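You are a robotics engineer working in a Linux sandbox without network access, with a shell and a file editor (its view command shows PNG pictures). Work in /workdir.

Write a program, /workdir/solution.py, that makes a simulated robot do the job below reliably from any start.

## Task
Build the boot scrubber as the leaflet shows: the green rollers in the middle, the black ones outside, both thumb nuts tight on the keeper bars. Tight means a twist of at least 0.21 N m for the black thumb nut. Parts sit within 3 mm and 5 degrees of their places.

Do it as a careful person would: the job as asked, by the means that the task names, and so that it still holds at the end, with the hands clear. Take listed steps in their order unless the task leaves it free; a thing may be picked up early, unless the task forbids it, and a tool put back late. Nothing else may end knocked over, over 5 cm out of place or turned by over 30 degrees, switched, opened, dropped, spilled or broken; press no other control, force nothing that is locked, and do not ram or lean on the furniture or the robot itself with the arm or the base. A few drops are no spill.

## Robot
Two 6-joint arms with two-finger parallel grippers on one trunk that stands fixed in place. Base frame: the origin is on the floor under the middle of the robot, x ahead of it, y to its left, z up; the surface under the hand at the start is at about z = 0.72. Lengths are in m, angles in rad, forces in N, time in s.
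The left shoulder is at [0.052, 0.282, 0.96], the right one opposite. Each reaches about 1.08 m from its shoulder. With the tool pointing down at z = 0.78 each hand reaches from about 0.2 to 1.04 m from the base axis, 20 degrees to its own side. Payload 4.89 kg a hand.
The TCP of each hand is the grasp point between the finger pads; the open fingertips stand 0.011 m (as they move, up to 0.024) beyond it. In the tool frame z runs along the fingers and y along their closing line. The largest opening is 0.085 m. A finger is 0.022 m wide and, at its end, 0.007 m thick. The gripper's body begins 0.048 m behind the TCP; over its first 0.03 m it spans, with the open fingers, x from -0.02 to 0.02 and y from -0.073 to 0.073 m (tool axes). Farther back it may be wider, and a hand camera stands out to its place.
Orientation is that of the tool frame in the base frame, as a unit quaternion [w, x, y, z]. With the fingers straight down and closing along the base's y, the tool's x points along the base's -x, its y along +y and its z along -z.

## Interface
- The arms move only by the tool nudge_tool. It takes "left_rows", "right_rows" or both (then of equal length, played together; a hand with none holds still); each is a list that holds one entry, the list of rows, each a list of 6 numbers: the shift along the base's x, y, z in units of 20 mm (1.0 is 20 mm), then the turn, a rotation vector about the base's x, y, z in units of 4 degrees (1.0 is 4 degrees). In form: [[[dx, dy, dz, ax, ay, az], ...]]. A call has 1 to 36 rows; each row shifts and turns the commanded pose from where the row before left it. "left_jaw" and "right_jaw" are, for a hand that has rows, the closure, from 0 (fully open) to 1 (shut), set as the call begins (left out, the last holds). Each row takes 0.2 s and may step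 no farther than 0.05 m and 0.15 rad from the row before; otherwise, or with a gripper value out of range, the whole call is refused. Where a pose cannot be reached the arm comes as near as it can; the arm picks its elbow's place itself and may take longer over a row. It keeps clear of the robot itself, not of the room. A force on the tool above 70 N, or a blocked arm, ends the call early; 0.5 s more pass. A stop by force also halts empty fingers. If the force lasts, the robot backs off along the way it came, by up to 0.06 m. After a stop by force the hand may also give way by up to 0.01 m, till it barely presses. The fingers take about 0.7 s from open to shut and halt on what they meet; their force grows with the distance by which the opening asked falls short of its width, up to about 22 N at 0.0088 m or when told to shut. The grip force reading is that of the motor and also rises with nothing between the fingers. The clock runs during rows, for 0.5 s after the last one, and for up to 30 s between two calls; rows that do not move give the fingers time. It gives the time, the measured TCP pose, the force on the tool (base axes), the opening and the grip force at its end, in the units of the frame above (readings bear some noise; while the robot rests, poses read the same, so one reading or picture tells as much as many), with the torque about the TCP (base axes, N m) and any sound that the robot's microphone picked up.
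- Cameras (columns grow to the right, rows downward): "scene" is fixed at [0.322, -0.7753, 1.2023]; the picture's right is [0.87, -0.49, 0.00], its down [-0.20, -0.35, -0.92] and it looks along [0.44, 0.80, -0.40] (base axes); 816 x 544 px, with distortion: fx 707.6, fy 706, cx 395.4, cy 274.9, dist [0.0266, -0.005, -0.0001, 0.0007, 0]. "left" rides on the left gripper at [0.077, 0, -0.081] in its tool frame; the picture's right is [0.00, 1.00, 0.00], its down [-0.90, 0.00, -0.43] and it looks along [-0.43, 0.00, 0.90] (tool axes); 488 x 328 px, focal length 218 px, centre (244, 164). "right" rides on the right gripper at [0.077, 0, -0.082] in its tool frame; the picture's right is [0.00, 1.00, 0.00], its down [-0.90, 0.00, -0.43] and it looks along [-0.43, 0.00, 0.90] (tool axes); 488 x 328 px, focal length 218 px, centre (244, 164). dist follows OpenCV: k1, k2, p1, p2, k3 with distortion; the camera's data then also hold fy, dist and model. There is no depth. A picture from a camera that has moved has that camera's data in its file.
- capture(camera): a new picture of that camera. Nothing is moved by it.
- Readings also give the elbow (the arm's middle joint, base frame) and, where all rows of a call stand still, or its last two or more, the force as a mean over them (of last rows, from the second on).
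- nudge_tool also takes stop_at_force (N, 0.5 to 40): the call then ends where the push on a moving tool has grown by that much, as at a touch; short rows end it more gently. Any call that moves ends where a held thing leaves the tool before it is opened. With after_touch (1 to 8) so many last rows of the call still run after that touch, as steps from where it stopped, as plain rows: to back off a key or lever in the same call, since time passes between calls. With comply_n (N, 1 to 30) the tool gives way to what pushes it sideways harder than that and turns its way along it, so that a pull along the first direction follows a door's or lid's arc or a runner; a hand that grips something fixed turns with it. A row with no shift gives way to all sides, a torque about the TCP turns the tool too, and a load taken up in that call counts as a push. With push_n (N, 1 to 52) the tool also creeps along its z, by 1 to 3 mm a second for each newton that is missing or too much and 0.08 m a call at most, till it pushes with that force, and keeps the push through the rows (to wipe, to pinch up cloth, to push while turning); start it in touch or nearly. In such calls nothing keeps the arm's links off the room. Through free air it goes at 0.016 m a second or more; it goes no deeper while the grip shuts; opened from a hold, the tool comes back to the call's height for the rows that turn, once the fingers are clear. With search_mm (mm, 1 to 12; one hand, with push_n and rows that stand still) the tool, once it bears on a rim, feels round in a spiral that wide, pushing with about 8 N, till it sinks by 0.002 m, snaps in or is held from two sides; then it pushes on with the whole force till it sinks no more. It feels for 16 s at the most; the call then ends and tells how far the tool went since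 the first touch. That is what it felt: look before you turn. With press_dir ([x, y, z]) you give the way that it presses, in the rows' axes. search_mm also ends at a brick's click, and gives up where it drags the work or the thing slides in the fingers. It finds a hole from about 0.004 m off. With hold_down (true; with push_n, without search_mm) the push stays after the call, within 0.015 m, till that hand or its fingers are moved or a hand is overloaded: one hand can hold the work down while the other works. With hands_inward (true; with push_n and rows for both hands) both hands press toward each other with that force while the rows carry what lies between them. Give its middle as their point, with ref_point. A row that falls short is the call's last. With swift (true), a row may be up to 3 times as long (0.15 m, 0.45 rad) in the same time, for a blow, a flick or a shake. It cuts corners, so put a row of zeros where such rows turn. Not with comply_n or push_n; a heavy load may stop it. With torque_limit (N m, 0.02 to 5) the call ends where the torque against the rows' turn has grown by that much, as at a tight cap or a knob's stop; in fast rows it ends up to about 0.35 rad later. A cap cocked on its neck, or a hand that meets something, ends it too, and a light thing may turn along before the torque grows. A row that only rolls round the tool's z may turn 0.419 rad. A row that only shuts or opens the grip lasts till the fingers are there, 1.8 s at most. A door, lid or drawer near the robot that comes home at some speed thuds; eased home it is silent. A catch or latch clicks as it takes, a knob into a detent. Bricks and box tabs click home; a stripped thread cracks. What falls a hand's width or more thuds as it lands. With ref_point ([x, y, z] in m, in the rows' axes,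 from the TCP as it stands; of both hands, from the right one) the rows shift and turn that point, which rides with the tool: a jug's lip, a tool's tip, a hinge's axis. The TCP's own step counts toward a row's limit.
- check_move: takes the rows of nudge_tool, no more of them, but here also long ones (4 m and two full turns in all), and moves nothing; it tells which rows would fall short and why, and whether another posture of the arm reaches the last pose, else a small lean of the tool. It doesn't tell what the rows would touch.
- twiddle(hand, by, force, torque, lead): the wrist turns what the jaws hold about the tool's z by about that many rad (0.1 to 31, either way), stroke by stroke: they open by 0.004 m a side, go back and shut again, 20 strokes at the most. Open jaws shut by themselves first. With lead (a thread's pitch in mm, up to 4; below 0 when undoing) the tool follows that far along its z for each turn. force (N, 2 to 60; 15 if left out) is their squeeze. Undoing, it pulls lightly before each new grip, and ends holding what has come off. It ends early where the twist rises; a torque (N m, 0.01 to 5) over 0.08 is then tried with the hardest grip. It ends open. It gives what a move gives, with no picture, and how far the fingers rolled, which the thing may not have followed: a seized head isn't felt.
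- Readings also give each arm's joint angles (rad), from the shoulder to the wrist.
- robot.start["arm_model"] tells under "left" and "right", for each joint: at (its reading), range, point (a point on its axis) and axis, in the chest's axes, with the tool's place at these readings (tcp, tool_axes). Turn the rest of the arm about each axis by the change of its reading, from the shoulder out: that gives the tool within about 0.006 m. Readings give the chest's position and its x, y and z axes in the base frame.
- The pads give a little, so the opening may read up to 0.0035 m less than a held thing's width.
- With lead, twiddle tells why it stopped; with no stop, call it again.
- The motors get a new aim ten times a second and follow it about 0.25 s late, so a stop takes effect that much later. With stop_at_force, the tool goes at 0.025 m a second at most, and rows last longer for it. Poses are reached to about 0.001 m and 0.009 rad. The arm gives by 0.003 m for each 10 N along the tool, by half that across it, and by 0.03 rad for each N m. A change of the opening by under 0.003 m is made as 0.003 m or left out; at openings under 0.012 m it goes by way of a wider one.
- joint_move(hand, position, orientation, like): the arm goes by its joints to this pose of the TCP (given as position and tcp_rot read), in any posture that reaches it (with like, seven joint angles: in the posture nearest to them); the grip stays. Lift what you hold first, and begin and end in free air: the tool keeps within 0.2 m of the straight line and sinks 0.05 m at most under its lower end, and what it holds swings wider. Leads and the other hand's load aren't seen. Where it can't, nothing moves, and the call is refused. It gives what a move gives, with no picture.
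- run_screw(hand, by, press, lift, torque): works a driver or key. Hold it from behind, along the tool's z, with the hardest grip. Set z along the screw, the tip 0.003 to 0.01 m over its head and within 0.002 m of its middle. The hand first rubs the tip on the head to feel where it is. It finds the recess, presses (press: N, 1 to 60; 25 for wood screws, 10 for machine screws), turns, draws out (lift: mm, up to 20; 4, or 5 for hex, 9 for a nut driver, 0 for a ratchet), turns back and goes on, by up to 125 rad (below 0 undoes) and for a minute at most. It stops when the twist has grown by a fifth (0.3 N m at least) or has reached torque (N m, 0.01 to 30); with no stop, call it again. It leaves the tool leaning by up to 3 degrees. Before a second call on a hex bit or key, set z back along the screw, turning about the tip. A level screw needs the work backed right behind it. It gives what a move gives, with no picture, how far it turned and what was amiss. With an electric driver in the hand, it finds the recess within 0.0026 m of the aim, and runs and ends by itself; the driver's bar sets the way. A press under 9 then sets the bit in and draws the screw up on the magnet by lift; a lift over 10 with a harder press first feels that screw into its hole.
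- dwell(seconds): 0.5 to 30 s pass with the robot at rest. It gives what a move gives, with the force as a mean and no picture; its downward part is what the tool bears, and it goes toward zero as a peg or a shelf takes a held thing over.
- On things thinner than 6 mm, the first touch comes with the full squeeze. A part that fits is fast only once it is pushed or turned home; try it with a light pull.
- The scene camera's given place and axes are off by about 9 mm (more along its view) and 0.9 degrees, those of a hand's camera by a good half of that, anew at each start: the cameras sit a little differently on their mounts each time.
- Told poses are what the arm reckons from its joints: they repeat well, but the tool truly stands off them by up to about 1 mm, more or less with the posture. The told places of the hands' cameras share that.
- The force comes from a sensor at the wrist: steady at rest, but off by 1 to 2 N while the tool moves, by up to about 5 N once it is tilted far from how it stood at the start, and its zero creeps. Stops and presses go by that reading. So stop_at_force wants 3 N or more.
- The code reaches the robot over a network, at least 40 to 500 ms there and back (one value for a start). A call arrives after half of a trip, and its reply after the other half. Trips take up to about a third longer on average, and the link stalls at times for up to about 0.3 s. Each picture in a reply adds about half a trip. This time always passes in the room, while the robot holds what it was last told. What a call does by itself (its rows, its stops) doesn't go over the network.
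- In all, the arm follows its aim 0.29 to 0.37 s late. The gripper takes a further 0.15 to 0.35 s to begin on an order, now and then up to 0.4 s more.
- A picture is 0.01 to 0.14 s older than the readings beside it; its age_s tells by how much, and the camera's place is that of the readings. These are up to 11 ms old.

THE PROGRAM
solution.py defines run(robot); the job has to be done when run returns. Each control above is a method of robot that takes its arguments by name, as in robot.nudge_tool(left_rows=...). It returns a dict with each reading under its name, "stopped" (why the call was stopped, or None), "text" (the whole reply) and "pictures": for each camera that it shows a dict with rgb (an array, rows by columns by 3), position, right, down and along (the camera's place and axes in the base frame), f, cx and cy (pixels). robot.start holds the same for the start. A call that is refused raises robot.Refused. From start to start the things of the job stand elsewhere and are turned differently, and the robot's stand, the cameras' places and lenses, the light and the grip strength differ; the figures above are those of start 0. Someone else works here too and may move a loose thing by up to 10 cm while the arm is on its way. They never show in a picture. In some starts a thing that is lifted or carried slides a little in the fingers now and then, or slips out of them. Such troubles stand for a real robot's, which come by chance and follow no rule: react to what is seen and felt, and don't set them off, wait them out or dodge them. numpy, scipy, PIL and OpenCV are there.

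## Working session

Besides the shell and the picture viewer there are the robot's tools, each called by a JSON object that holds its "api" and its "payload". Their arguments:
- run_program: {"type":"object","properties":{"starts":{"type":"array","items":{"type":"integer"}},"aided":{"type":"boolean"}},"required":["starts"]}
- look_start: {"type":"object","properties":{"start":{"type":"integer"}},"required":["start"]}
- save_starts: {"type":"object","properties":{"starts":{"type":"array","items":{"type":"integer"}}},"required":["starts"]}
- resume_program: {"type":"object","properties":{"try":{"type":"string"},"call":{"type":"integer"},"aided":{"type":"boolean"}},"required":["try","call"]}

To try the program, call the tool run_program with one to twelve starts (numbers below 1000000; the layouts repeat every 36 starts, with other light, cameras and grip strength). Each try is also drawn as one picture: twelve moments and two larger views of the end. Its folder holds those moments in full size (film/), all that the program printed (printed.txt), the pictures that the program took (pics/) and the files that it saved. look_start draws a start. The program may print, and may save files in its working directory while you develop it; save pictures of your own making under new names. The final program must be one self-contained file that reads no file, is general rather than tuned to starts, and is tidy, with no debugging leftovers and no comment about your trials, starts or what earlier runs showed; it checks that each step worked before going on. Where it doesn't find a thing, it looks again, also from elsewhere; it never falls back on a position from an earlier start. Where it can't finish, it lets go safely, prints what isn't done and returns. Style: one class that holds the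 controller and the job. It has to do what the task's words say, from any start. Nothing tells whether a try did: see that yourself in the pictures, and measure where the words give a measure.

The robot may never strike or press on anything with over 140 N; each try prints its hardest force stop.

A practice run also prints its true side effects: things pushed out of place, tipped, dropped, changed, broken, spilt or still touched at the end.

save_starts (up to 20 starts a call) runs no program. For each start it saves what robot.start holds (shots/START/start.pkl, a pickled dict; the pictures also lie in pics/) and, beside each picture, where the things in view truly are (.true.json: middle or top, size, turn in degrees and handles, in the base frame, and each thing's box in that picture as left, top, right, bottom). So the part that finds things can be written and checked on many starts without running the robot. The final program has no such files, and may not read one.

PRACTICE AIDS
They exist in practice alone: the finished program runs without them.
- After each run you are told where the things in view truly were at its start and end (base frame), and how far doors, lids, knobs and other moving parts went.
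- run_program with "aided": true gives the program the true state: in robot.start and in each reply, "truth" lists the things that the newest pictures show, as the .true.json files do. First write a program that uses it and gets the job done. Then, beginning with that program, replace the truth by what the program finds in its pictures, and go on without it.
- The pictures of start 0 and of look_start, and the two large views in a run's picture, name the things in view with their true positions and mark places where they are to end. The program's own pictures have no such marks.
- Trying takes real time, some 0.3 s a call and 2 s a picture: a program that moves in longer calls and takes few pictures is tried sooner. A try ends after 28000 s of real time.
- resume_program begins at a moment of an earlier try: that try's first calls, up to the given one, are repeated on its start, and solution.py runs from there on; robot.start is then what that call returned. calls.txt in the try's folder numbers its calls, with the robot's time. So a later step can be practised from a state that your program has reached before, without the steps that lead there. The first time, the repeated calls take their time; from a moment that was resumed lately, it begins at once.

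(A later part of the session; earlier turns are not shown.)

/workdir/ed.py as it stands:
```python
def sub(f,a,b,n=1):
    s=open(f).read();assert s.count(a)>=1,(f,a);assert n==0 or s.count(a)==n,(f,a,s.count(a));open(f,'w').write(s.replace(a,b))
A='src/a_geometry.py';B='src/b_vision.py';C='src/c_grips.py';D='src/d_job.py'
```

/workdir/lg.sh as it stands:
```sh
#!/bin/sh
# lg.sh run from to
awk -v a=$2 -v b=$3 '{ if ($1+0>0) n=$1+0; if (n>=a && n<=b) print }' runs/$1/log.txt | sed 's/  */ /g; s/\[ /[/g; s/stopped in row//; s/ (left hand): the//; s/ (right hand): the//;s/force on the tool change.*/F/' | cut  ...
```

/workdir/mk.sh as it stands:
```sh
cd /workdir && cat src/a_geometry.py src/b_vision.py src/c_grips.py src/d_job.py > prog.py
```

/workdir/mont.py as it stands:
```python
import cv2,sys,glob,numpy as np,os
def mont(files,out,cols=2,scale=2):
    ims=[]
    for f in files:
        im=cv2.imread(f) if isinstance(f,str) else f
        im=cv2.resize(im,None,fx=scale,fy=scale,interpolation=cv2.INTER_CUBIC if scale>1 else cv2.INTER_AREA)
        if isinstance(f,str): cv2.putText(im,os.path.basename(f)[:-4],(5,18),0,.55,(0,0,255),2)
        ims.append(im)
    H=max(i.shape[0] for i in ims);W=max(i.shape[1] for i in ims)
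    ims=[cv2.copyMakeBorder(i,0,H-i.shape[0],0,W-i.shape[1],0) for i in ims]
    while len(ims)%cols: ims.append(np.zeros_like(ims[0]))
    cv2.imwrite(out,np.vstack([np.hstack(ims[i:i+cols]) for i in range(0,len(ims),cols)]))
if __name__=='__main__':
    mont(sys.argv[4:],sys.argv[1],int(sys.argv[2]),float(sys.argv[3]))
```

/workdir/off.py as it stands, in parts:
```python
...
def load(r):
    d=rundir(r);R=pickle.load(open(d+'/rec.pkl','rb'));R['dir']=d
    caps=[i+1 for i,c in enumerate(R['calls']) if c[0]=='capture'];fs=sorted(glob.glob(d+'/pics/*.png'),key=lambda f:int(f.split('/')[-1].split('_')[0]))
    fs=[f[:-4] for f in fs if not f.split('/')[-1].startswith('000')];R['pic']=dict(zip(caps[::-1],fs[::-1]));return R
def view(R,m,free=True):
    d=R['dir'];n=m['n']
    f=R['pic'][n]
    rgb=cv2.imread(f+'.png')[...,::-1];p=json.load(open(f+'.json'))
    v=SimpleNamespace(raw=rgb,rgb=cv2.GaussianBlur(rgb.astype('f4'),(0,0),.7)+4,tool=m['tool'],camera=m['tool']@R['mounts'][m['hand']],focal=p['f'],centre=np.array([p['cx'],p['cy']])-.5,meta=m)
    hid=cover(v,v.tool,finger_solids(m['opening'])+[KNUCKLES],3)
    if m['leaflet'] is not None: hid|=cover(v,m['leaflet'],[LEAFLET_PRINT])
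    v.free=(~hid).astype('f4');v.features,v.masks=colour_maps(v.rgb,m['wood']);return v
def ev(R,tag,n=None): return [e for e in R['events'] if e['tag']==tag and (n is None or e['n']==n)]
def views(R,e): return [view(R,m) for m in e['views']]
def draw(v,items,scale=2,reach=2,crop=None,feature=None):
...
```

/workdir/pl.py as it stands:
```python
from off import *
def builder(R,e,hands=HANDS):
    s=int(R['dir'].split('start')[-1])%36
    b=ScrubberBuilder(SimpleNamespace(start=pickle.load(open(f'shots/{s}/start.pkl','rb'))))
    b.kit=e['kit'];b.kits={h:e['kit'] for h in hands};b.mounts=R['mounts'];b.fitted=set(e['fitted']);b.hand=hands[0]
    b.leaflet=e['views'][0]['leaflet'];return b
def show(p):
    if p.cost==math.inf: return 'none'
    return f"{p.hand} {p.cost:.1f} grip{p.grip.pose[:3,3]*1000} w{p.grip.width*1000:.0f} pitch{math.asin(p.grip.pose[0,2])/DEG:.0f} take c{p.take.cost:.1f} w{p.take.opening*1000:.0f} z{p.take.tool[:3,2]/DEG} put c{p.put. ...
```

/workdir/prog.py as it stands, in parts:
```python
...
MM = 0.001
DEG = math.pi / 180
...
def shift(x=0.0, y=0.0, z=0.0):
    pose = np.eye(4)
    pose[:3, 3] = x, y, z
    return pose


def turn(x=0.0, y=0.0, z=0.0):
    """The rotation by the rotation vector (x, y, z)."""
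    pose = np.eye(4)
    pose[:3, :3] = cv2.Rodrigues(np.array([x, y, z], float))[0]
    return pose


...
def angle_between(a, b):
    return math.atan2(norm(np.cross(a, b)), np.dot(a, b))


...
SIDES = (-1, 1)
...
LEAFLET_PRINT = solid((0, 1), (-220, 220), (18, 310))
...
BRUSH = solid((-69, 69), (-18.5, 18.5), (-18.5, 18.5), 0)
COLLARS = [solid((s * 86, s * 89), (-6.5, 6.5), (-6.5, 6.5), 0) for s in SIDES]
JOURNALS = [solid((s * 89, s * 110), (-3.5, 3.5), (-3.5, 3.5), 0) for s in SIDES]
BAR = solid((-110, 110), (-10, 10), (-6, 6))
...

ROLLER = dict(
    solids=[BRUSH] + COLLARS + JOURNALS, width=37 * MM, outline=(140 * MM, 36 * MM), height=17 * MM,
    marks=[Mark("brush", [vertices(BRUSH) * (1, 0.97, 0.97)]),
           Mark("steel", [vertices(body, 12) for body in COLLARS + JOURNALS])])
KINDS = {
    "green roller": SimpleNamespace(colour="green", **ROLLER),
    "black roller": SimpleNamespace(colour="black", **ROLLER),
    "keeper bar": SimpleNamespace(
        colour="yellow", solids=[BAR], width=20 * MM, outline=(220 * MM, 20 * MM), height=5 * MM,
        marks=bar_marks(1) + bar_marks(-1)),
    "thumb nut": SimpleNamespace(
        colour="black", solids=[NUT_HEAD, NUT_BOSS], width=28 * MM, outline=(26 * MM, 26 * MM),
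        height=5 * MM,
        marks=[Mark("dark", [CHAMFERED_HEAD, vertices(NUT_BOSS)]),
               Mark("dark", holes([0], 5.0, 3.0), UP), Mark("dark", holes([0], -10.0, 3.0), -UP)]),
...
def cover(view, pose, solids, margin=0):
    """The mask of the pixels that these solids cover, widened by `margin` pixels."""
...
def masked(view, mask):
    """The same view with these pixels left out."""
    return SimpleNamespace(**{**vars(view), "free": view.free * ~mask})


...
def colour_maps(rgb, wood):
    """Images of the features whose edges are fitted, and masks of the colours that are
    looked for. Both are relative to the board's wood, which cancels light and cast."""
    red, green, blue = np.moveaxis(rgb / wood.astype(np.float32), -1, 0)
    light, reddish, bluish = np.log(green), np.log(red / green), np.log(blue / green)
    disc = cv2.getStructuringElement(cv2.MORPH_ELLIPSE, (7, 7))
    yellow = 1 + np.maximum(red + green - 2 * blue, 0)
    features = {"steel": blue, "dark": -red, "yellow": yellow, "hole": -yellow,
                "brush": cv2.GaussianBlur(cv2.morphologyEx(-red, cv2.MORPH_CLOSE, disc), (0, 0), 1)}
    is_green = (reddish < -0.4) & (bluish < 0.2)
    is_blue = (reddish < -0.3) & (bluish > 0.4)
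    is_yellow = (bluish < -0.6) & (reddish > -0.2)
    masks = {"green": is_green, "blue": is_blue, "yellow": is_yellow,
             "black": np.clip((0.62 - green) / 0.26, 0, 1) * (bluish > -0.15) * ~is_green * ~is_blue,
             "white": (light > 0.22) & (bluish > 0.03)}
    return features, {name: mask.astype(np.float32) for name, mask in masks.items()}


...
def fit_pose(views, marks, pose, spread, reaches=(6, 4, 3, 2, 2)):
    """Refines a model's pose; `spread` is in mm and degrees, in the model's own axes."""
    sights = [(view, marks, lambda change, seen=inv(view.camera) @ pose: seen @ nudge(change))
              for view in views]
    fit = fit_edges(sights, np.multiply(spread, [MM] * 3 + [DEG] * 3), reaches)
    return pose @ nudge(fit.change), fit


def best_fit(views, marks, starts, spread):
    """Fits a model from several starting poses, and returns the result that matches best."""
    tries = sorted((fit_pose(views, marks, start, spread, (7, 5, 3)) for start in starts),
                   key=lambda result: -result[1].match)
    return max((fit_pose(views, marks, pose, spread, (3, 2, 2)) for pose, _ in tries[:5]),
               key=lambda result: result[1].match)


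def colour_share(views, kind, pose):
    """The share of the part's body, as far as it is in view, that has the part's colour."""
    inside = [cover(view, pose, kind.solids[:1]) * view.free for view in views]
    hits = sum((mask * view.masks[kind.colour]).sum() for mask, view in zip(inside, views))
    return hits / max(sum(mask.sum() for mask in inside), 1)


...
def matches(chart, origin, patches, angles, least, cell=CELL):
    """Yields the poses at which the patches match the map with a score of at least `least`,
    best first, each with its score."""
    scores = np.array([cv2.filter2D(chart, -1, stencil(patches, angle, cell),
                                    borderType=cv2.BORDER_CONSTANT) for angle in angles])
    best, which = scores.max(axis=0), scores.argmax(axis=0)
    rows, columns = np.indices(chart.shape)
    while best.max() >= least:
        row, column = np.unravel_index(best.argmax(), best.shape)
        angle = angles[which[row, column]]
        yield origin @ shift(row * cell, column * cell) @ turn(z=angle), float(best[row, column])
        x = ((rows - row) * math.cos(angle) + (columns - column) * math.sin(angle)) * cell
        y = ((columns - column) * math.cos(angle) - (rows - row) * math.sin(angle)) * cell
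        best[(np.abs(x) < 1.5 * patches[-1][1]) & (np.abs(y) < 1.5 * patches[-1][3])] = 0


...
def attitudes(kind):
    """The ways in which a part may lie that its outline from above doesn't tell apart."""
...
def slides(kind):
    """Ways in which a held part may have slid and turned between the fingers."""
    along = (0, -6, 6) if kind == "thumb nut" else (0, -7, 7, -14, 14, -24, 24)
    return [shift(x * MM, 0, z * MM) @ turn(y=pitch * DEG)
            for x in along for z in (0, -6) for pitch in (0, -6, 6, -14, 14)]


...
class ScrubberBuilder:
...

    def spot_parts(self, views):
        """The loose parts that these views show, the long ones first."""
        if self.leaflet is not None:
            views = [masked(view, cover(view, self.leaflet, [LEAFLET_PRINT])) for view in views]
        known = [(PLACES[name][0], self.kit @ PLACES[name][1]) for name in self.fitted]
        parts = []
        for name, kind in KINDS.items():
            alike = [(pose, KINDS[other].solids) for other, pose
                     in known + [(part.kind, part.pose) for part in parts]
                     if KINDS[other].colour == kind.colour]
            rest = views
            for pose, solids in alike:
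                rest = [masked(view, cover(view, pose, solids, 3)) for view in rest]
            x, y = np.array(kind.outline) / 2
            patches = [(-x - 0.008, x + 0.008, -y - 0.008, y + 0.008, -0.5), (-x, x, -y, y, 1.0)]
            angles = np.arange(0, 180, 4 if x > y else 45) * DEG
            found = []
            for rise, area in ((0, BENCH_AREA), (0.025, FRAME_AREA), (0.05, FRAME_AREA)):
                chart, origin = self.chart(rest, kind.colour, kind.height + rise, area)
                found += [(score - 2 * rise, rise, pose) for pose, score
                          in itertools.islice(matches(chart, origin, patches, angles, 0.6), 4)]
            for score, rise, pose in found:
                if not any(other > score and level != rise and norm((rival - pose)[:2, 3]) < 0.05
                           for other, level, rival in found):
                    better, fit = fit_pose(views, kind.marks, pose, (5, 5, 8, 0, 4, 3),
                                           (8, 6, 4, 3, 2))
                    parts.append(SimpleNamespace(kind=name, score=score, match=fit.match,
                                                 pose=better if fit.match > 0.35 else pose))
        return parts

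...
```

```bash
cd /workdir; grep -n "keeper bar" runs/019_start24/log.txt | sed 's/  */ /g; s/\[ /[/g' | cut -c1-230 | head -30
```

```text
56:219 t485 l inspect keeper bar m0.85 n376 d[-0.1 -0.6 0.1][-7.6 -0.1 0. ] share 0.86 err[0.1 -0.6 0.9] dyaw 0.1 tilt 0/0
57:222 t493 l pre keeper bar m0.98 n194 d[0.7 0. -0.1][0. 0.2 -0. ] share 0.92 err[0.9 -0.6 0.8] dyaw 0.0 tilt 0/0
58: plan 0.6 grip[0. 0. 20.8] pitch0 take c0.0 w36 lean0 put c0.6 w29 lean0 left keeper bar
59:229 t507 l held keeper bar m0.68 n119 d[-0.1 -0.2 -0.4][0. -0.4 -0.2] err[57.2 -0.2 1.3] dyaw 0.6 tilt 0/1 other 0.69 [-0.1 -0.3 -0.3] -0 start err[57.3 0. 1.7] dyaw 0.9 tilt 0/1
61:234 t515 l entry left keeper bar
62:235 t520 l insert keeper bar h6.6 F[0.0, -0.2, -0.3] T[0.02, -0.05, 0.02] w20.1 g34.1 stopped in row 19 (left hand): the force on the tool changed
63:239 t524 l held keeper bar m0.69 n119 d[-0. -0.1 0.1][0. -0.2 0.1] err[57. 0.2 0.6] dyaw 0.2 tilt 1/0 other 0.69 [-0. -0.1 -0. ] -0 start err[57. 0.4 0.6] dyaw 0.1 tilt 1/0
65:244 t533 l entry left keeper bar
66:245 t537 l insert keeper bar h8.3 F[-1.3, -0.1, 1.0] T[0.02, -0.05, 0.02] w20.1 g33.6 stopped in row 17 (left hand): the force on the tool changed
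67:246 t547 l search keeper bar h0.6 F[-0.7, -0.2, 0.7] T[0.02, 0.0, 0.03] w20.1 g33.4 stopped in row 2 (left hand): it sank and bears again, or is
68:246 t547 l seated left keeper bar
74:258 t575 r sits left keeper bar m0.50 n545 d[0.5 0. 1. ][0.8 0.8 1.1] share 0.66 err[56.2 1.5 0.9] dyaw 0.3 tilt 1/1
75:264 t592 r inspect keeper bar m0.81 n379 d[-0. -0.9 0.2][-13.6 -0. 0. ] share 0.86 err[-0.3 0. 0.2] dyaw 0.1 tilt 0/0
76:267 t600 r pre keeper bar m0.98 n194 d[0.5 0.6 0. ][-0. 0.1 -0. ] share 0.92 err[0.2 0.6 0.3] dyaw 0.1 tilt 0/0
77: plan 0.6 grip[0. 0. 20.8] pitch0 take c0.0 w36 lean0 put c0.6 w29 lean0 right keeper bar
78:274 t614 r held keeper bar m0.89 n113 d[0.1 -0.1 -1.2][0. -0.2 0. ] err[0.5 0.2 0.4] dyaw 0.1 tilt 0/0 other 0.89 [0.1 -0.1 -1.2] -0 start err[0.5 0.3 1.6] dyaw 0.1 tilt 0/0
80:279 t622 r entry right keeper bar
81:280 t628 r insert keeper bar h-0.7 F[-0.9, 0.7, 2.7] T[-0.16, -0.29, -0.01] w20.1 g34.0 
82:280 t628 r seated right keeper bar
88:291 t649 r sits right keeper bar m0.75 n353 d[-0.4 -0.6 -1. ][-2.3 0.1 -0.1] share 0.81 err[-0.9 0.9 -0.1] dyaw 0.1 tilt 2/0
89:291 t649 r sits left keeper bar m0.50 n539 d[0.3 0.1 0.8][1. 0.6 1. ] share 0.66 err[56. 1.6 0.7] dyaw 0.2 tilt 1/0
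103:329 t736 r sits right keeper bar m0.78 n366 d[-0.2 -0.5 -0.9][-3.2 0.1 -0.1] share 0.80 err[-0.7 1. -0.1] dyaw 0.1 tilt 3/0
104:329 t736 r sits left keeper bar m0.48 n437 d[0.6 0.1 0.9][0.5 0.7 0.9] share 0.64 err[56.1 1.6 0.7] dyaw 0.2 tilt 1/0
115:348 t943 r sits right keeper bar m0.77 n361 d[-0.3 -0.3 -0.5][-2.6 -0. -0.1] share 0.80 err[-0.9 1. 0.1] dyaw 0.2 tilt 3/0
116:348 t943 r sits left keeper bar m0.47 n446 d[0.6 -0.1 0.6][0.2 0.2 0.3] share 0.63 err[56.1 0.3 1.3] dyaw 0.6 tilt 0/0
135:404 t1070 r sits right keeper bar m0.78 n283 d[-0.5 -0.3 -0.4][-2.1 -0. -0.2] share 0.81 err[-0.1 0.9 0.3] dyaw 0.1 tilt 2/0
136:404 t1070 r sits left keeper bar m0.47 n443 d[0.5 -0.1 0.7][0.4 0.2 0.3] share 0.63 err[56.1 1.1 1.3] dyaw 0.6 tilt 0/0
148:423 t1277 r sits right keeper bar m0.79 n284 d[-0.2 -0.2 -0.4][-2.3 0.3 -0.2] share 0.81 err[0. 1. 0.1] dyaw 0.0 tilt 2/0
149:423 t1277 r sits left keeper bar m0.47 n441 d[0.8 -0.1 0.8][0.1 0. 0.3] share 0.63 err[56.2 1.1 1.3] dyaw 0.5 tilt 0/0
```

```bash
cd /workdir && cat > st.py <<'E'
from off import *
import collections
S=collections.defaultdict(list)
for d in sorted(glob.glob('runs/01[5-9]*')+glob.glob('runs/0[2-9]*')):
    try:R=pickle.load(open(d+'/rec.pkl','rb'))
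    except Exception: continue
    for e in R['events']:
        if e['tag'] in('sits','held','pre','inspect'):
            k=' '.join(e['a'][0].split()[-2:]);S[e['tag'],k].append((round(float(e['fit'][1]),2),round(float(e.get('share',1)),2),int(e['fit'][2]),d[5:].replace('_start','s'),e['n']))
for k in sorted(S):
    v=S[k];m=np.array([x[0] for x in v]);s=np.array([x[1] for x in v]);n=np.array([x[2] for x in v])
    print(k,len(v),'m',np.percentile(m,[0,2,10,50]).round(2).tolist(),'share',np.percentile(s,[0,2,10,50]).round(2).tolist(),'n',np.percentile(n,[0,50]).astype(int).tolist(),[x[3:] for x in sorted(v)[:2]])
E
python3 st.py; python3 sm.py 019_start22 019_start30 019_start32 | cut -c1-170 | awk 'NR<14 || !/inspect/'
```

```text
('held', 'black roller') 37 m [0.46, 0.57, 0.7, 0.79] share [1.0, 1.0, 1.0, 1.0] n [58, 74] [('015s34', 178), ('019s2', 213)]
('held', 'green roller') 35 m [0.67, 0.68, 0.69, 0.75] share [1.0, 1.0, 1.0, 1.0] n [64, 75] [('015s16', 76), ('019s7', 76)]
('held', 'keeper bar') 32 m [0.68, 0.69, 0.83, 0.89] share [1.0, 1.0, 1.0, 1.0] n [95, 112] [('019s24', 229), ('019s24', 239)]
('held', 'thumb nut') 31 m [0.83, 0.83, 0.84, 0.88] share [1.0, 1.0, 1.0, 1.0] n [32, 35] [('019s32', 364), ('019s11', 312)]
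('inspect', 'black roller') 32 m [0.73, 0.74, 0.77, 0.81] share [0.66, 0.66, 0.68, 0.71] n [123, 128] [('019s11', 134), ('019s7', 145)]
('inspect', 'green roller') 83 m [0.64, 0.65, 0.67, 0.78] share [0.65, 0.69, 0.71, 0.84] n [100, 125] [('015s2', 405), ('015s2', 494)]
('inspect', 'keeper bar') 59 m [0.65, 0.65, 0.66, 0.83] share [0.69, 0.69, 0.71, 0.85] n [326, 376] [('015s31', 496), ('015s31', 781)]
('inspect', 'thumb nut') 41 m [0.45, 0.58, 0.66, 0.91] share [0.69, 0.73, 0.77, 0.84] n [105, 140] [('019s32', 279), ('019s32', 312)]
('pre', 'black roller') 32 m [0.73, 0.73, 0.79, 0.82] share [0.84, 0.84, 0.85, 0.87] n [65, 76] [('015s14', 173), ('019s11', 138)]
('pre', 'green roller') 36 m [0.56, 0.63, 0.77, 0.82] share [0.85, 0.85, 0.86, 0.88] n [35, 76] [('018s2', 67), ('019s2', 67)]
('pre', 'keeper bar') 36 m [0.89, 0.9, 0.96, 0.98] share [0.57, 0.79, 0.9, 0.91] n [144, 193] [('018s31', 212), ('019s11', 267)]
('pre', 'thumb nut') 40 m [0.62, 0.7, 0.79, 0.95] share [0.7, 0.71, 0.75, 0.8] n [31, 36] [('019s13', 281), ('015s14', 338)]
('sits', 'black roller') 292 m [0.64, 0.69, 0.72, 0.83] share [0.67, 0.7, 0.72, 0.77] n [41, 60] [('015s14', 199), ('015s16', 197)]
('sits', 'green roller') 413 m [0.67, 0.7, 0.74, 0.78] share [0.75, 0.77, 0.79, 0.83] n [44, 111] [('019s11', 128), ('019s7', 103)]
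('sits', 'keeper bar') 202 m [0.47, 0.5, 0.59, 0.71] share [0.63, 0.66, 0.78, 0.81] n [269, 378] [('019s24', 423), ('019s24', 404)]
('sits', 'thumb nut') 93 m [0.75, 0.78, 0.79, 0.84] share [0.51, 0.54, 0.58, 0.66] n [86, 93] [('019s11', 348), ('015s16', 377)]
== runs/019_start22
75 t144 r held green roller m0.77 n77 d[-0.6 -0. 0.2][0. -0. 0.] err[-0.6 1.8 -0.4] dyaw -0.2 other 0.77 [-0.6 -0. 0.4] -0 start err[-0.7 2.4 -0.6] dyaw -0.2
471 >> Trying again: no loose thumb nut is to be seen.
666 >> Trying again: no loose thumb nut is to be seen.
844 >> Trying again: no loose thumb nut is to be seen.
plan 5.4 grip[-4.6 0. 17.3] pitch15 take c4.6 w44 lean42 put c0.7 w37 lean15 None
999 >> A thumb nut was laid handier.
== runs/019_start30
285 >> Trying again: the fingers did not close on the thumb nut.
== runs/019_start32
279 t516 l inspect thumb nut m0.45 n132 d[-0.3 0. 0.2][0.1 -2.5 0. ] share 0.92 err[0.7 -2.4 1.5] tilt 159/90
279 >> Trying again: no grip reaches the thumb nut.
plan 32.0 grip[-20.4 0. 0. ] pitch90 take c0.9 w44 lean15 put c30.2 w37 lean0 None
325 >> A thumb nut was laid handier.
plan 11.7 grip[-16.7 0. 11.7] pitch55 take c3.0 w44 lean35 put c7.7 w37 lean43 None
345 >> A thumb nut was laid handier.
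```

```bash
cd /workdir && sh lg.sh 019_start22 340 480 | grep -v "sits\|follow" | cut -c1-150 | head -14; grep -m1 survey runs/019_start22/log.txt | sed 's/  */ /g' | cut -c1-400;  sh lg.sh 019_start22 975 1000 | grep -v "sits\|follow" | cut -c1-190; echo; sh lg.sh 019_start30 275 320 | grep -v "sits\|follow" | cut -c1-170; python3 - <<'E'
from off import *
R=load('019_start22')
e=[e for e in ev(R,'survey') if e['n']>350][0]
vs=views(R,e);c=np.array([0.733,-0.345,0.733])
ims=[draw(v,[],scale=4,crop=(c,60,50)) for v in vs]+[draw(v,[],scale=4,crop=(c,60,50),feature='black') for v in vs]
cv2.imwrite('view/a.png',np.vstack([np.hstack(ims[:4]),np.hstack(ims[4:])]))
E
```

```text
356 t907 l survey 
471 >> Trying again: no loose thumb nut is to be seen.
 57 t102 r survey gr[ 1 -166 22]s0.82m0.86; gr[ 1 228 21]s0.82m0.93; bl[ 1 166 23]s0.85m0.87; bl[ 1 -228 19]s0.73m0.92; ke[ 30 330 7]s1.25m0.74; ke[ 1 -289 4]s1.21m0.86; th[154 221 -2]s0.73m0.81
988 t2432 r inspect thumb nut m0.81 n117 d[-0.7 -0.2 0.9][-9.1 -1.8 0. ] share 0.77 err[0. 0.9 1.1] tilt 57/58
991 t2440 r pre thumb nut m0.79 n39 d[0.8 -0.1 0.1][-0. 0. 0.] share 0.86 err[-0.1 0.4 0.5] tilt 57/58
 plan 5.4 grip[-4.6 0. 17.3] pitch15 take c4.6 w44 lean42 put c0.7 w37 lean15 None
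999 >> A thumb nut was laid handier.

277 t490 l inspect thumb nut m0.89 n138 d[-0.1 -0. 0. ][0.3 -4.2 0. ] share 0.87 err[0. -0.2 -0.2] tilt 3/0
280 t497 l pre thumb nut m0.93 n36 d[-0. 0.1 0. ][0. 0. 0.] share 0.86 err[0. -0.1 -0.1] tilt 3/0
 plan 0.8 grip[0. 0. 17.9] pitch0 take c0.0 w44 lean3 put c0.8 w37 lean0 left thumb nut
285 >> Trying again: the fingers did not close on the thumb nut.
309 t547 l survey th[-10 319 9]s0.85m0.99
318 t565 l inspect thumb nut m0.92 n145 d[-0. -0. 0.1][0. -1.6 0. ] share 0.82 err[-0.4 0.1 -0.1] tilt 2/0
```

View /workdir/view/a.png

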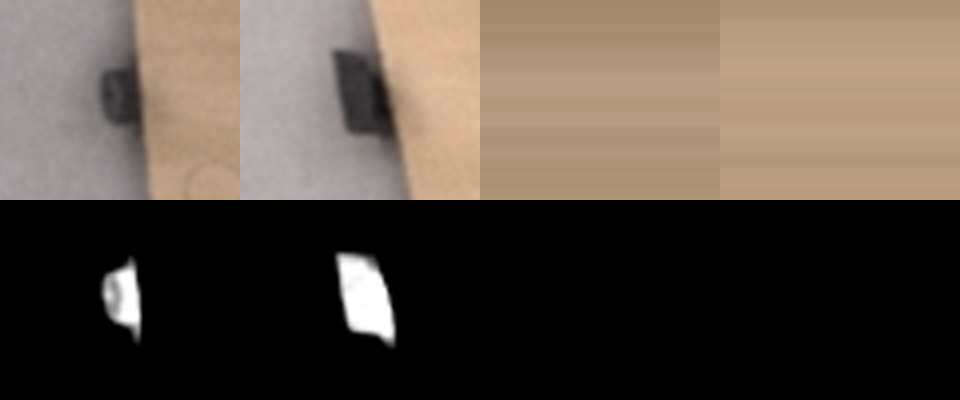

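```bash
cd /workdir && cat > t9.py <<'E'
from pl import *
import copy
from multiprocessing import Pool
def f(d):
    R=load(d[5:]);e=ev(R,'survey')[0];b=builder(R,e)
    for k,v in e.get('snap',{}).items(): setattr(b,k,copy.deepcopy(v))
    vs=[masked(v,cover(v,b.leaflet,[LEAFLET_PRINT])) if b.leaflet is not None else v for v in views(R,e)]
    T={tuple(t['centre']) for m in e['views'] for t in m['truth'] if 'nut' in t['name']}
    for p in b.loose:
        if p.kind=='black roller': vs=[masked(v,cover(v,p.pose,KINDS[p.kind].solids,3)) for v in vs]
    out=d[5:]
    for patches in ([(-.021,.021,-.021,.021,-.5),(-.013,.013,-.013,.013,1)],[(-.025,.025,-.025,.025,-.5),(-.017,.017,-.017,.017,0),(-.0125,.0125,-.0085,.0085,1)]):
        chart,origin=b.chart(vs,'black',.005)
        L=list(itertools.islice(matches(chart,origin,patches,np.arange(0,180,45)*DEG,.2),6))
        ok=[min(norm(p[:2,3]-t[:2]) for t in T)<.015 for p,s in L]
        out+=' | '+' '.join('%.2f'%s for (p,s),o in zip(L,ok) if o)+' F '+' '.join('%.2f'%s for (p,s),o in zip(L,ok) if not o)
    return out
print('\n'.join(Pool(8).map(f,sorted(glob.glob('runs/019*')+glob.glob('runs/015*start1[458]')+glob.glob('runs/018*')))))
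E
nproc; python3 t9.py; cat > t10.py <<'E'
from off import *
R=load('019_start32')
ims=[]
for e in ev(R,'inspect'):
    if e['n'] in(279,312):
        vs=views(R,e);K=KINDS['thumb nut'];t=[t for t in e['views'][-1]['truth'] if 'nut' in t['name'] and t['tilt']][0]
        print(e['n'],e['fit'][1],(e['level'][:3,3]-t['centre'])*1000,e['pose'][:3,2].round(2).tolist())
        for off in [(0,0,0),(0,0,-6),(0,0,6),(5,0,0),(-5,0,0),(0,5,0),(0,-5,0)]:
            p,f=best_fit(vs,K.marks,shift(*np.array(off)*MM)@e['level']@attitudes('thumb nut'),(4,4,5,15,15,0));print(off,'%.2f'%f.match,p[:3,2].round(2).tolist(),(p[:3,3]-t['centre'])*1000)
        ims.append(np.hstack([draw(v,[(K.marks,e['pose'])],scale=4,crop=(e['pose'][:3,3],70,60)) for v in vs]))
cv2.imwrite('view/a.png',np.vstack(ims))
E
python3 t10.py
```

```text
2
015_start14 | 0.77 F 0.79 0.70 0.68 0.66 0.65 | 0.97 F 1.12 1.12 1.08 0.95 0.95
018_start2 | 0.91 0.42 F 0.25 0.25 0.24 0.24 | 1.15 0.65 0.47 F 0.47 0.46 0.44
018_start23 | 0.91 0.44 F 0.28 0.27 0.27 0.26 | 1.18 0.64 F 0.47 0.47 0.38 0.35
018_start31 | 0.86 0.37 F 0.28 0.27 0.26 0.24 | 1.06 0.56 F 0.45 0.45 0.34 0.33
019_start11 | 0.68 F 0.27 0.26 0.26 0.26 0.25 | 0.93 0.39 F 0.46 0.45 0.36 0.36
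019_start13 | 0.92 0.43 F 0.29 0.28 0.25 0.25 | 1.21 0.65 F 0.47 0.46 0.36 0.34
019_start2 | 0.94 0.50 F 0.26 0.26 0.25 0.24 | 1.17 0.72 0.46 F 0.48 0.47 0.41
019_start22 | 0.73 F 0.28 0.27 0.27 0.26 0.26 | 0.94 0.60 F 0.47 0.45 0.37 0.34
019_start24 | 0.60 0.46 F 0.26 0.25 0.25 0.25 | 0.84 0.80 F 0.47 0.46 0.35 0.35
019_start30 | 0.75 0.33 F 0.26 0.26 0.26 0.26 | 0.94 0.50 F 0.46 0.43 0.36 0.33
019_start32 | 1.13 0.33 F 0.27 0.27 0.26 0.26 | 1.32 0.52 0.50 F 0.47 0.46 0.35
019_start35 | 0.80 0.60 F 0.28 0.27 0.27 0.26 | 1.03 0.81 F 0.49 0.47 0.33 0.33
019_start4 | 0.63 0.42 F 0.28 0.28 0.25 0.24 | 0.83 0.62 F 0.47 0.45 0.38 0.35
019_start7 | 0.57 0.33 F 0.26 0.26 0.26 0.26 | 0.83 0.52 F 0.46 0.46 0.37 0.33
279 0.454098583073918 [ 1.  -2.1  3.4] [-0.05, 0.36, -0.93]
(0, 0, 0) 0.45 [-0.05, 0.36, -0.93] [ 0.6 -1.5 -0.8]
(0, 0, -6) 0.46 [-0.06, 0.36, -0.93] [ 0.5 -1.6 -0.8]
(0, 0, 6) 0.42 [0.07, -0.85, -0.52] [ 1.  -0.1  1.6]
(5, 0, 0) 0.45 [0.37, -0.48, 0.8] [ 2.2 -1.8 -1. ]
(-5, 0, 0) 0.43 [0.01, -0.43, 0.9] [-0.  -1.7 -0.1]
(0, 5, 0) 0.58 [0.05, 1.0, 0.01] [ 0.6  2.9 -1. ]
(0, -5, 0) 0.45 [0.04, 0.36, -0.93] [ 1.3 -1.6 -0.7]
312 0.6097749307519709 [ 0.4 -1.3 -1.3] [0.05, 1.0, -0.01]
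(0, 0, 0) 0.61 [0.05, 1.0, -0.01] [ 0.6  2.5 -0.5]
(0, 0, -6) 0.43 [-0.65, 0.52, -0.56] [ 1.6 -2.   1.7]
(0, 0, 6) 0.61 [0.05, 1.0, -0.01] [ 0.6  2.5 -0.5]
(5, 0, 0) 0.61 [0.05, 1.0, -0.02] [ 0.6  2.5 -0.6]
(-5, 0, 0) 0.61 [0.05, 1.0, -0.02] [ 0.6  2.5 -0.6]
(0, 5, 0) 0.61 [0.05, 1.0, -0.01] [ 0.6  2.5 -0.6]
(0, -5, 0) 0.45 [0.58, -0.56, 0.59] [ 1.3 -1.9  1.3]
```

View /workdir/view/a.png

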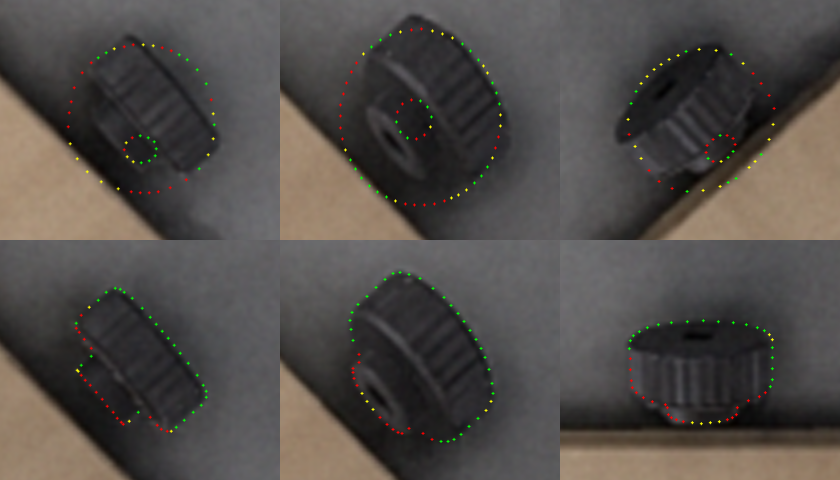

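```bash
cd /workdir && cat > t11.py <<'E'
from pl import *
import copy
rows=[]
for d in ['019_start7','019_start32','019_start2','019_start30']:
    R=load(d);e=ev(R,'survey')[0];b=builder(R,e)
    for k,v in e.get('snap',{}).items(): setattr(b,k,copy.deepcopy(v))
    vs=views(R,e)
    chart,origin=b.chart(vs,'black',.005)
    for v,m in zip(vs,e['views']): v.masks['g']=np.clip(v.rgb[...,1]/m['wood'][1]/1.5,0,1).astype('f4')
    g,_=b.chart(vs,'g',.005)
    rows.append(np.hstack([g[10:220,30:580],chart[10:220,30:580]])[::-1,::-1]*127+127)
    print(d,[m['hand'][0] for m in e['views']],[m['wood'].round().tolist() for m in e['views'][::2]])
cv2.imwrite('view/a.png',np.vstack(rows).astype('u1'))
E
python3 t11.py
```

```text
019_start7 ['l', 'l', 'r', 'r'] [[150.0, 125.0, 99.0], [165.0, 143.0, 117.0]]
019_start32 ['l', 'l', 'r', 'r'] [[154.0, 130.0, 107.0], [152.0, 129.0, 105.0]]
019_start2 ['l', 'l', 'r', 'r'] [[139.0, 121.0, 99.0], [150.0, 130.0, 105.0]]
019_start30 ['l', 'l', 'r', 'r'] [[171.0, 148.0, 119.0], [160.0, 135.0, 106.0]]
```

View /workdir/view/a.png

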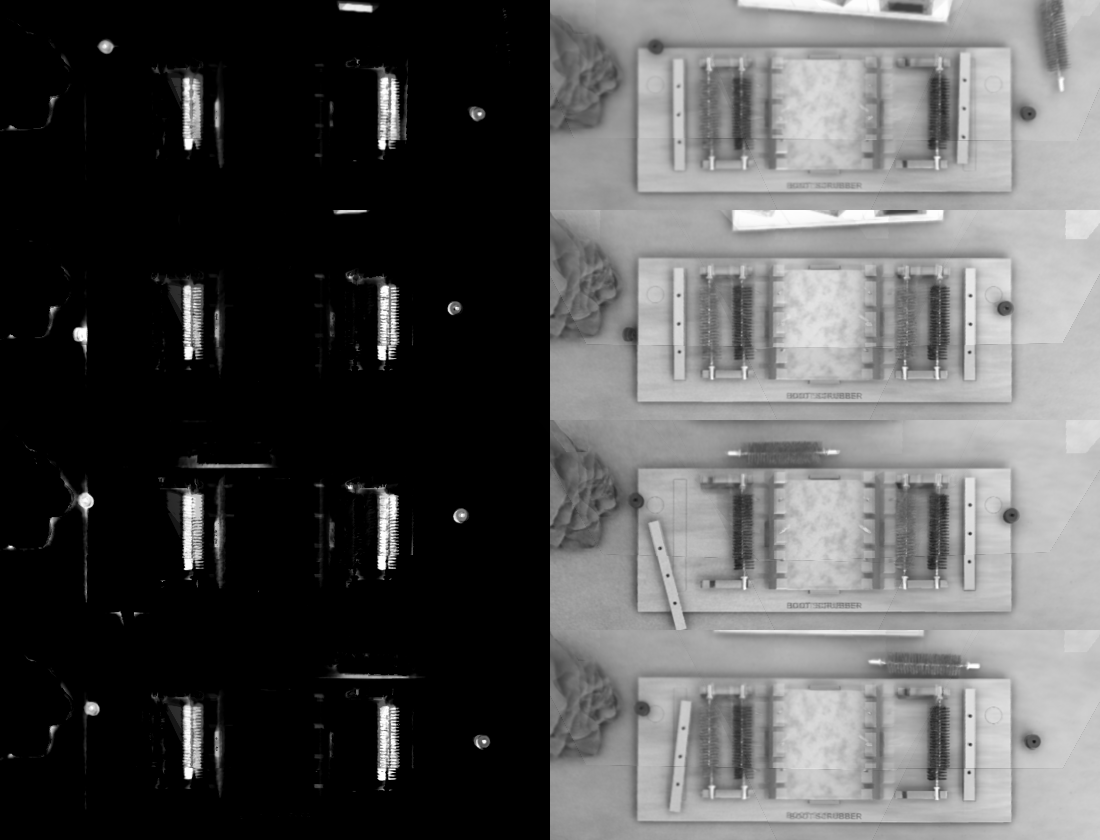

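```bash
cd /workdir && cat > t9.py <<'E'
from pl import *
import copy
from multiprocessing import Pool
TP=[[(-.021,.021,-.021,.021,-.5),(-.013,.013,-.013,.013,1)],
    [(-.025,.025,-.025,.025,-.5),(-.017,.017,-.017,.017,0),(-.0125,.0125,-.0085,.0085,1)],
    [(-.025,.025,-.025,.025,-1),(-.017,.017,-.017,.017,0),(-.0125,.0125,-.0085,.0085,1)],
    [(-.023,.023,-.023,.023,-1),(-.015,.015,-.015,.015,0),(-.0105,.0105,-.0105,.0105,1)]]
RP=[(.62,.26),(.7,.3),(.75,.25),(.85,.5)]
def f(d):
  R=load(d[5:]);res=[]
  for e in ev(R,'survey')[:3]+[e for e in ev(R,'inspect') if e['a'][0]=='thumb nut']:
    b=builder(R,e)
    for k,v in e.get('snap',{}).items(): setattr(b,k,copy.deepcopy(v))
    vs=[masked(v,cover(v,b.leaflet,[LEAFLET_PRINT])) if b.leaflet is not None else v for v in views(R,e)]
    T={tuple(t['centre']) for m in e['views'] for t in m['truth'] if 'nut' in t['name']}
    for pose in [p.pose for p in b.loose if p.kind=='black roller']+[b.kit@PLACES[n][1] for n in b.fitted if 'black' in n]:
        vs=[masked(v,cover(v,pose,ROLLER['solids'],3)) for v in vs]
    want=[t for t in T if t[2]<.76 and (e['tag']=='survey' or norm(e['pose'][:3,3]-t)<.02)]
    r=np.zeros((len(RP),len(TP),2))
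    for i,(a,w) in enumerate(RP):
        for v,m in zip(vs,e['views']):
            red,green,blue=np.moveaxis(v.rgb/m['wood'].astype('f4'),-1,0)
            v.masks['black']=(np.clip((a-green)/w,0,1)*(np.log(blue/green)>-.15)*(1-v.masks['green'])*(1-v.masks['blue'])).astype('f4')
        chart,origin=b.chart(vs,'black',.005)
        for j,patches in enumerate(TP):
            L=list(itertools.islice(matches(chart,origin,patches,np.arange(0,180,45)*DEG,0),8))
            if e['tag']!='survey': L=[x for x in L if norm(x[0][:3,3]-e['pose'][:3,3])<.13]
            r[i,j,0]=min([max([s for p,s in L if norm(p[:2,3]-t[:2])<.015],default=0) for t in want],default=9)
            r[i,j,1]=max([s for p,s in L if min(norm(p[:2,3]-t[:2])-.035-.06*(t[2]>.76) for t in T)>0],default=0)
    res.append((d[5:],e['tag'],e['n'],r))
  return res
res=sum(Pool(2).map(f,sorted(glob.glob('runs/019*')+glob.glob('runs/018*'))),[])
for tag in('survey','inspect'):
    r=np.array([x[3] for x in res if x[1]==tag]);print(tag,len(r))
    for i in range(len(RP)): print(RP[i],' | '.join('%.2f %.2f F %.2f %.2f'%(*np.sort(r[:,i,j,0])[:2],*np.sort(r[:,i,j,1])[::-1][[0,3]]) for j in range(len(TP))))
E
time python3 t9.py
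```

```text
survey 26
(0.62, 0.26) 0.00 0.25 F 0.29 0.28 | 0.39 0.50 F 0.49 0.48 | 0.89 1.00 F 0.98 0.95 | 0.87 0.96 F 0.88 0.86
(0.7, 0.3) 0.43 0.56 F 0.38 0.34 | 0.76 0.83 F 0.70 0.61 | 1.26 1.33 F 1.07 1.02 | 1.24 1.25 F 0.99 0.94
(0.75, 0.25) 0.64 0.74 F 0.64 0.60 | 1.13 1.15 F 0.92 0.90 | 1.31 1.34 F 1.31 1.28 | 1.24 1.27 F 1.22 1.18
(0.85, 0.5) 0.50 0.62 F 0.44 0.40 | 0.86 0.88 F 0.71 0.63 | 1.13 1.22 F 1.04 0.98 | 1.04 1.16 F 1.00 0.93
inspect 34
(0.62, 0.26) 0.67 0.75 F 0.33 0.26 | 0.99 1.02 F 0.58 0.42 | 1.44 1.51 F 1.03 0.98 | 1.37 1.43 F 0.97 0.92
(0.7, 0.3) 0.79 0.85 F 0.48 0.46 | 1.14 1.15 F 0.73 0.61 | 1.32 1.57 F 1.14 1.11 | 1.20 1.45 F 1.07 1.05
(0.75, 0.25) 0.85 0.89 F 0.59 0.37 | 1.02 1.18 F 0.94 0.89 | 1.05 1.37 F 1.26 1.22 | 0.94 1.24 F 1.19 1.15
(0.85, 0.5) 0.83 0.84 F 0.49 0.47 | 1.03 1.08 F 0.69 0.67 | 1.10 1.33 F 1.02 0.99 | 1.00 1.18 F 0.97 0.95
real	0m21.397s
user	0m39.029s
sys	0m0.795s
```

```bash
cd /workdir && python3 - <<'E'
from ed import *
sub(B,'np.clip((0.62 - green) / 0.26, 0, 1)','np.clip((0.8 - green) / 0.42, 0, 1)')
sub(B,'''        best[(np.abs(x) < 1.5 * patches[-1][1]) & (np.abs(y) < 1.5 * patches[-1][3])] = 0''','''        best[(np.abs(x) <= patches[0][1]) & (np.abs(y) <= patches[0][3])] = 0''')
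sub(B,'''def colour_share(views, kind, pose):
    """The share of the part's body, as far as it is in view, that has the part's colour."""
    inside = [cover(view, pose, kind.solids[:1]) * view.free for view in views]
    hits = sum((mask * view.masks[kind.colour]).sum() for mask, view in zip(inside, views))
    return hits / max(sum(mask.sum() for mask in inside), 1)
''','''def colour_share(views, kind, pose, stretches=1):
    """The share of the part's body, as far as it is in view, that has the part's colour; of
    several stretches along it, the least."""
    body, shares = kind.solids[0], []
    for middle in np.linspace(-1, 1, 2 * stretches + 1)[1::2]:
        stretch = body._replace(centre=body.centre + body.half * (middle, 0, 0),
                                half=body.half / (stretches, 1, 1))
        inside = [cover(view, pose, [stretch]) * view.free for view in views]
        hits = sum((mask * view.masks[kind.colour]).sum() for mask, view in zip(inside, views))
        area = sum(mask.sum() for mask in inside)
        if area > 150:
            shares.append(hits / area)
    return min(shares, default=0)
''')
sub(A,'''ROLLER = dict(
    solids=[BRUSH] + COLLARS + JOURNALS, width=37 * MM, outline=(140 * MM, 36 * MM), height=17 * MM,
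''','''

def blob(*layers):
    """Patches that stand for a part from above, from (length, width, weight), in mm."""
    return [(-x / 2 * MM, x / 2 * MM, -y / 2 * MM, y / 2 * MM, weight) for x, y, weight in layers]


ROLLER = dict(
    solids=[BRUSH] + COLLARS + JOURNALS, width=37 * MM, height=17 * MM, stretches=4,
    blob=blob((156, 52, -0.5), (140, 36, 1)),
''')
sub(A,'''        colour="yellow", solids=[BAR], width=20 * MM, outline=(220 * MM, 20 * MM), height=5 * MM,
        marks''','''        colour="yellow", solids=[BAR], width=20 * MM, height=5 * MM, stretches=5,
        blob=blob((236, 36, -0.5), (220, 20, 1)), marks''')
sub(A,'''width=28 * MM, outline=(26 * MM, 26 * MM),
        height=5 * MM,
''','''width=28 * MM, height=5 * MM, stretches=1,
        blob=blob((50, 50, -0.5), (34, 34, 0), (25, 17, 1)),
''')
sub(D,'''    def spot_parts(self, views):''','''    def spot_parts(self, views, least_score=0.7):''')
sub(D,'''            x, y = np.array(kind.outline) / 2
            patches = [(-x - 0.008, x + 0.008, -y - 0.008, y + 0.008, -0.5), (-x, x, -y, y, 1.0)]
            angles = np.arange(0, 180, 4 if x > y else 45) * DEG
''','''            angles = np.arange(0, 180, 45 if name == "thumb nut" else 4) * DEG
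''')
sub(D,'''                found += [(score - 2 * rise, rise, pose) for pose, score
                          in itertools.islice(matches(chart, origin, patches, angles, 0.6), 4)]
''','''                found += [(score - 2 * rise, rise, pose) for pose, score in itertools.islice(
                    matches(chart, origin, kind.blob, angles, least_score), 4)]
''')
sub(C,'''    along = (0, -6, 6) if kind == "thumb nut" else (0, -7, 7, -14, 14, -24, 24)
    return [shift(x * MM, 0, z * MM) @ turn(y=pitch * DEG)
            for x in along for z in (0, -6) for pitch in (0, -6, 6, -14, 14)]
''','''    near = (0, -6, 6) if kind == "thumb nut" else (0, -7, 7, -14, 14, -21, 21)
    far = () if kind == "thumb nut" else range(28, 106, 7)
    return ([shift(x * MM, 0, z * MM) @ turn(y=pitch * DEG)
             for x in near for z in (0, -6) for pitch in (0, -6, 6, -14, 14)]
            + [shift(s * x * MM) for x in far for s in SIDES])
''')
E
sh mk.sh; cat > t12.py <<'E'
from pl import *
import copy
from multiprocessing import Pool
def f(d):
  R=load(d[5:]);res=[]
  for e in ev(R,'held'):
    name=e['a'][0];kind=KINDS[name];v=views(R,e)[0];start=e['start']
    free = (4, 0.4, 0.4, 0.2, 0.2, 0.2) if kind.solids[0] is BRUSH else (4, 0.4, 2, 0.2, 2, 0.2)
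    pivot=shift(*(inv(start)@v.tool)[:3,3])
    p0,f0=fit_pose([v],kind.marks,start,free)
    tr=[fit_pose([v],kind.marks,s,free,(7,5,3,2,2)) for s in start@pivot@slides(name)@inv(pivot)]
    ev_=lambda f:(2*f.match-1)*f.points
    o=[(p,f) for p,f in tr if norm((p-p0)[:3,3])>.004 or angle_between(p[:3,0],p0[:3,0])>3*DEG]
    bm=max(o,key=lambda r:r[1].match);be=max(o,key=lambda r:ev_(r[1]))
    sh=lambda p:colour_share([v],kind,p,kind.stretches)
    res.append((name.split()[-1],d[5:],e['n'],f0.match,ev_(f0),sh(p0),bm[1].match,(inv(p0)@bm[0])[0,3]*1000,ev_(be[1]),be[1].match,(inv(p0)@be[0])[0,3]*1000,sh(be[0])))
  return res
res=sum(Pool(2).map(f,sorted(glob.glob('runs/019*')+glob.glob('runs/015_start34'))),[])
for k in('roller','bar','nut'):
    r=sorted([x for x in res if x[0]==k],key=lambda x:x[4]-x[8])
    for x in r[:5]: print('%s %s %d: m%.2f e%.0f sh%.2f | bym m%.2f x%.0f | bye e%.0f m%.2f x%.0f sh%.2f'%x)
    print('min share',np.sort([x[5] for x in r])[:5].round(2).tolist(),'max match gain',np.sort([x[6]-x[3] for x in r])[-5:].round(2).tolist())
E
time python3 t12.py
```

```text
roller 015_start34 178: m0.46 e-6 sh0.91 | bym m0.64 x4 | bye e23 m0.64 x4 sh0.96
roller 019_start2 213: m0.61 e13 sh0.91 | bym m0.74 x3 | bye e28 m0.74 x3 sh0.95
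roller 015_start34 109: m0.75 e40 sh0.94 | bym m0.81 x1 | bye e45 m0.81 x1 sh0.97
roller 019_start11 75: m0.75 e39 sh0.93 | bym m0.81 x1 | bye e45 m0.81 x1 sh0.93
roller 019_start24 75: m0.75 e40 sh0.93 | bym m0.81 x1 | bye e45 m0.81 x1 sh0.93
min share [0.8700000047683716, 0.8799999952316284, 0.8899999856948853, 0.8899999856948853, 0.8899999856948853] max match gain [0.06, 0.06, 0.07, 0.13, 0.18]
bar 019_start24 229: m0.68 e42 sh0.06 | bym m0.89 x-56 | bye e76 m0.89 x-56 sh0.80
bar 019_start24 239: m0.69 e45 sh0.05 | bym m0.89 x-56 | bye e75 m0.89 x-56 sh0.81
bar 019_start11 274: m0.82 e71 sh0.87 | bym m0.79 x-56 | bye e62 m0.75 x6 sh0.90
bar 019_start22 227: m0.84 e77 sh0.76 | bym m0.79 x-56 | bye e67 m0.77 x6 sh0.74
bar 019_start35 213: m0.90 e76 sh0.79 | bym m0.83 x-56 | bye e61 m0.83 x-56 sh0.76
min share [0.05000000074505806, 0.05999999865889549, 0.75, 0.7599999904632568, 0.7900000214576721] max match gain [-0.05, -0.05, -0.03, 0.2, 0.22]
nut 019_start4 386: m0.87 e26 sh0.92 | bym m0.87 x0 | bye e27 m0.87 x0 sh0.92
nut 019_start7 306: m0.85 e24 sh0.90 | bym m0.85 x-1 | bye e23 m0.85 x-1 sh0.90
nut 019_start11 368: m0.94 e31 sh0.91 | bym m0.92 x0 | bye e30 m0.92 x0 sh0.92
nut 019_start24 387: m0.95 e32 sh0.92 | bym m0.93 x1 | bye e31 m0.90 x2 sh0.93
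nut 015_start34 294: m0.85 e24 sh0.93 | bym m0.81 x-1 | bye e23 m0.81 x1 sh0.92
min share [0.8899999856948853, 0.8999999761581421, 0.8999999761581421, 0.8999999761581421, 0.9100000262260437] max match gain [-0.02, -0.02, -0.02, -0.0, -0.0]
real	0m22.676s
user	0m42.050s
sys	0m0.144s
```

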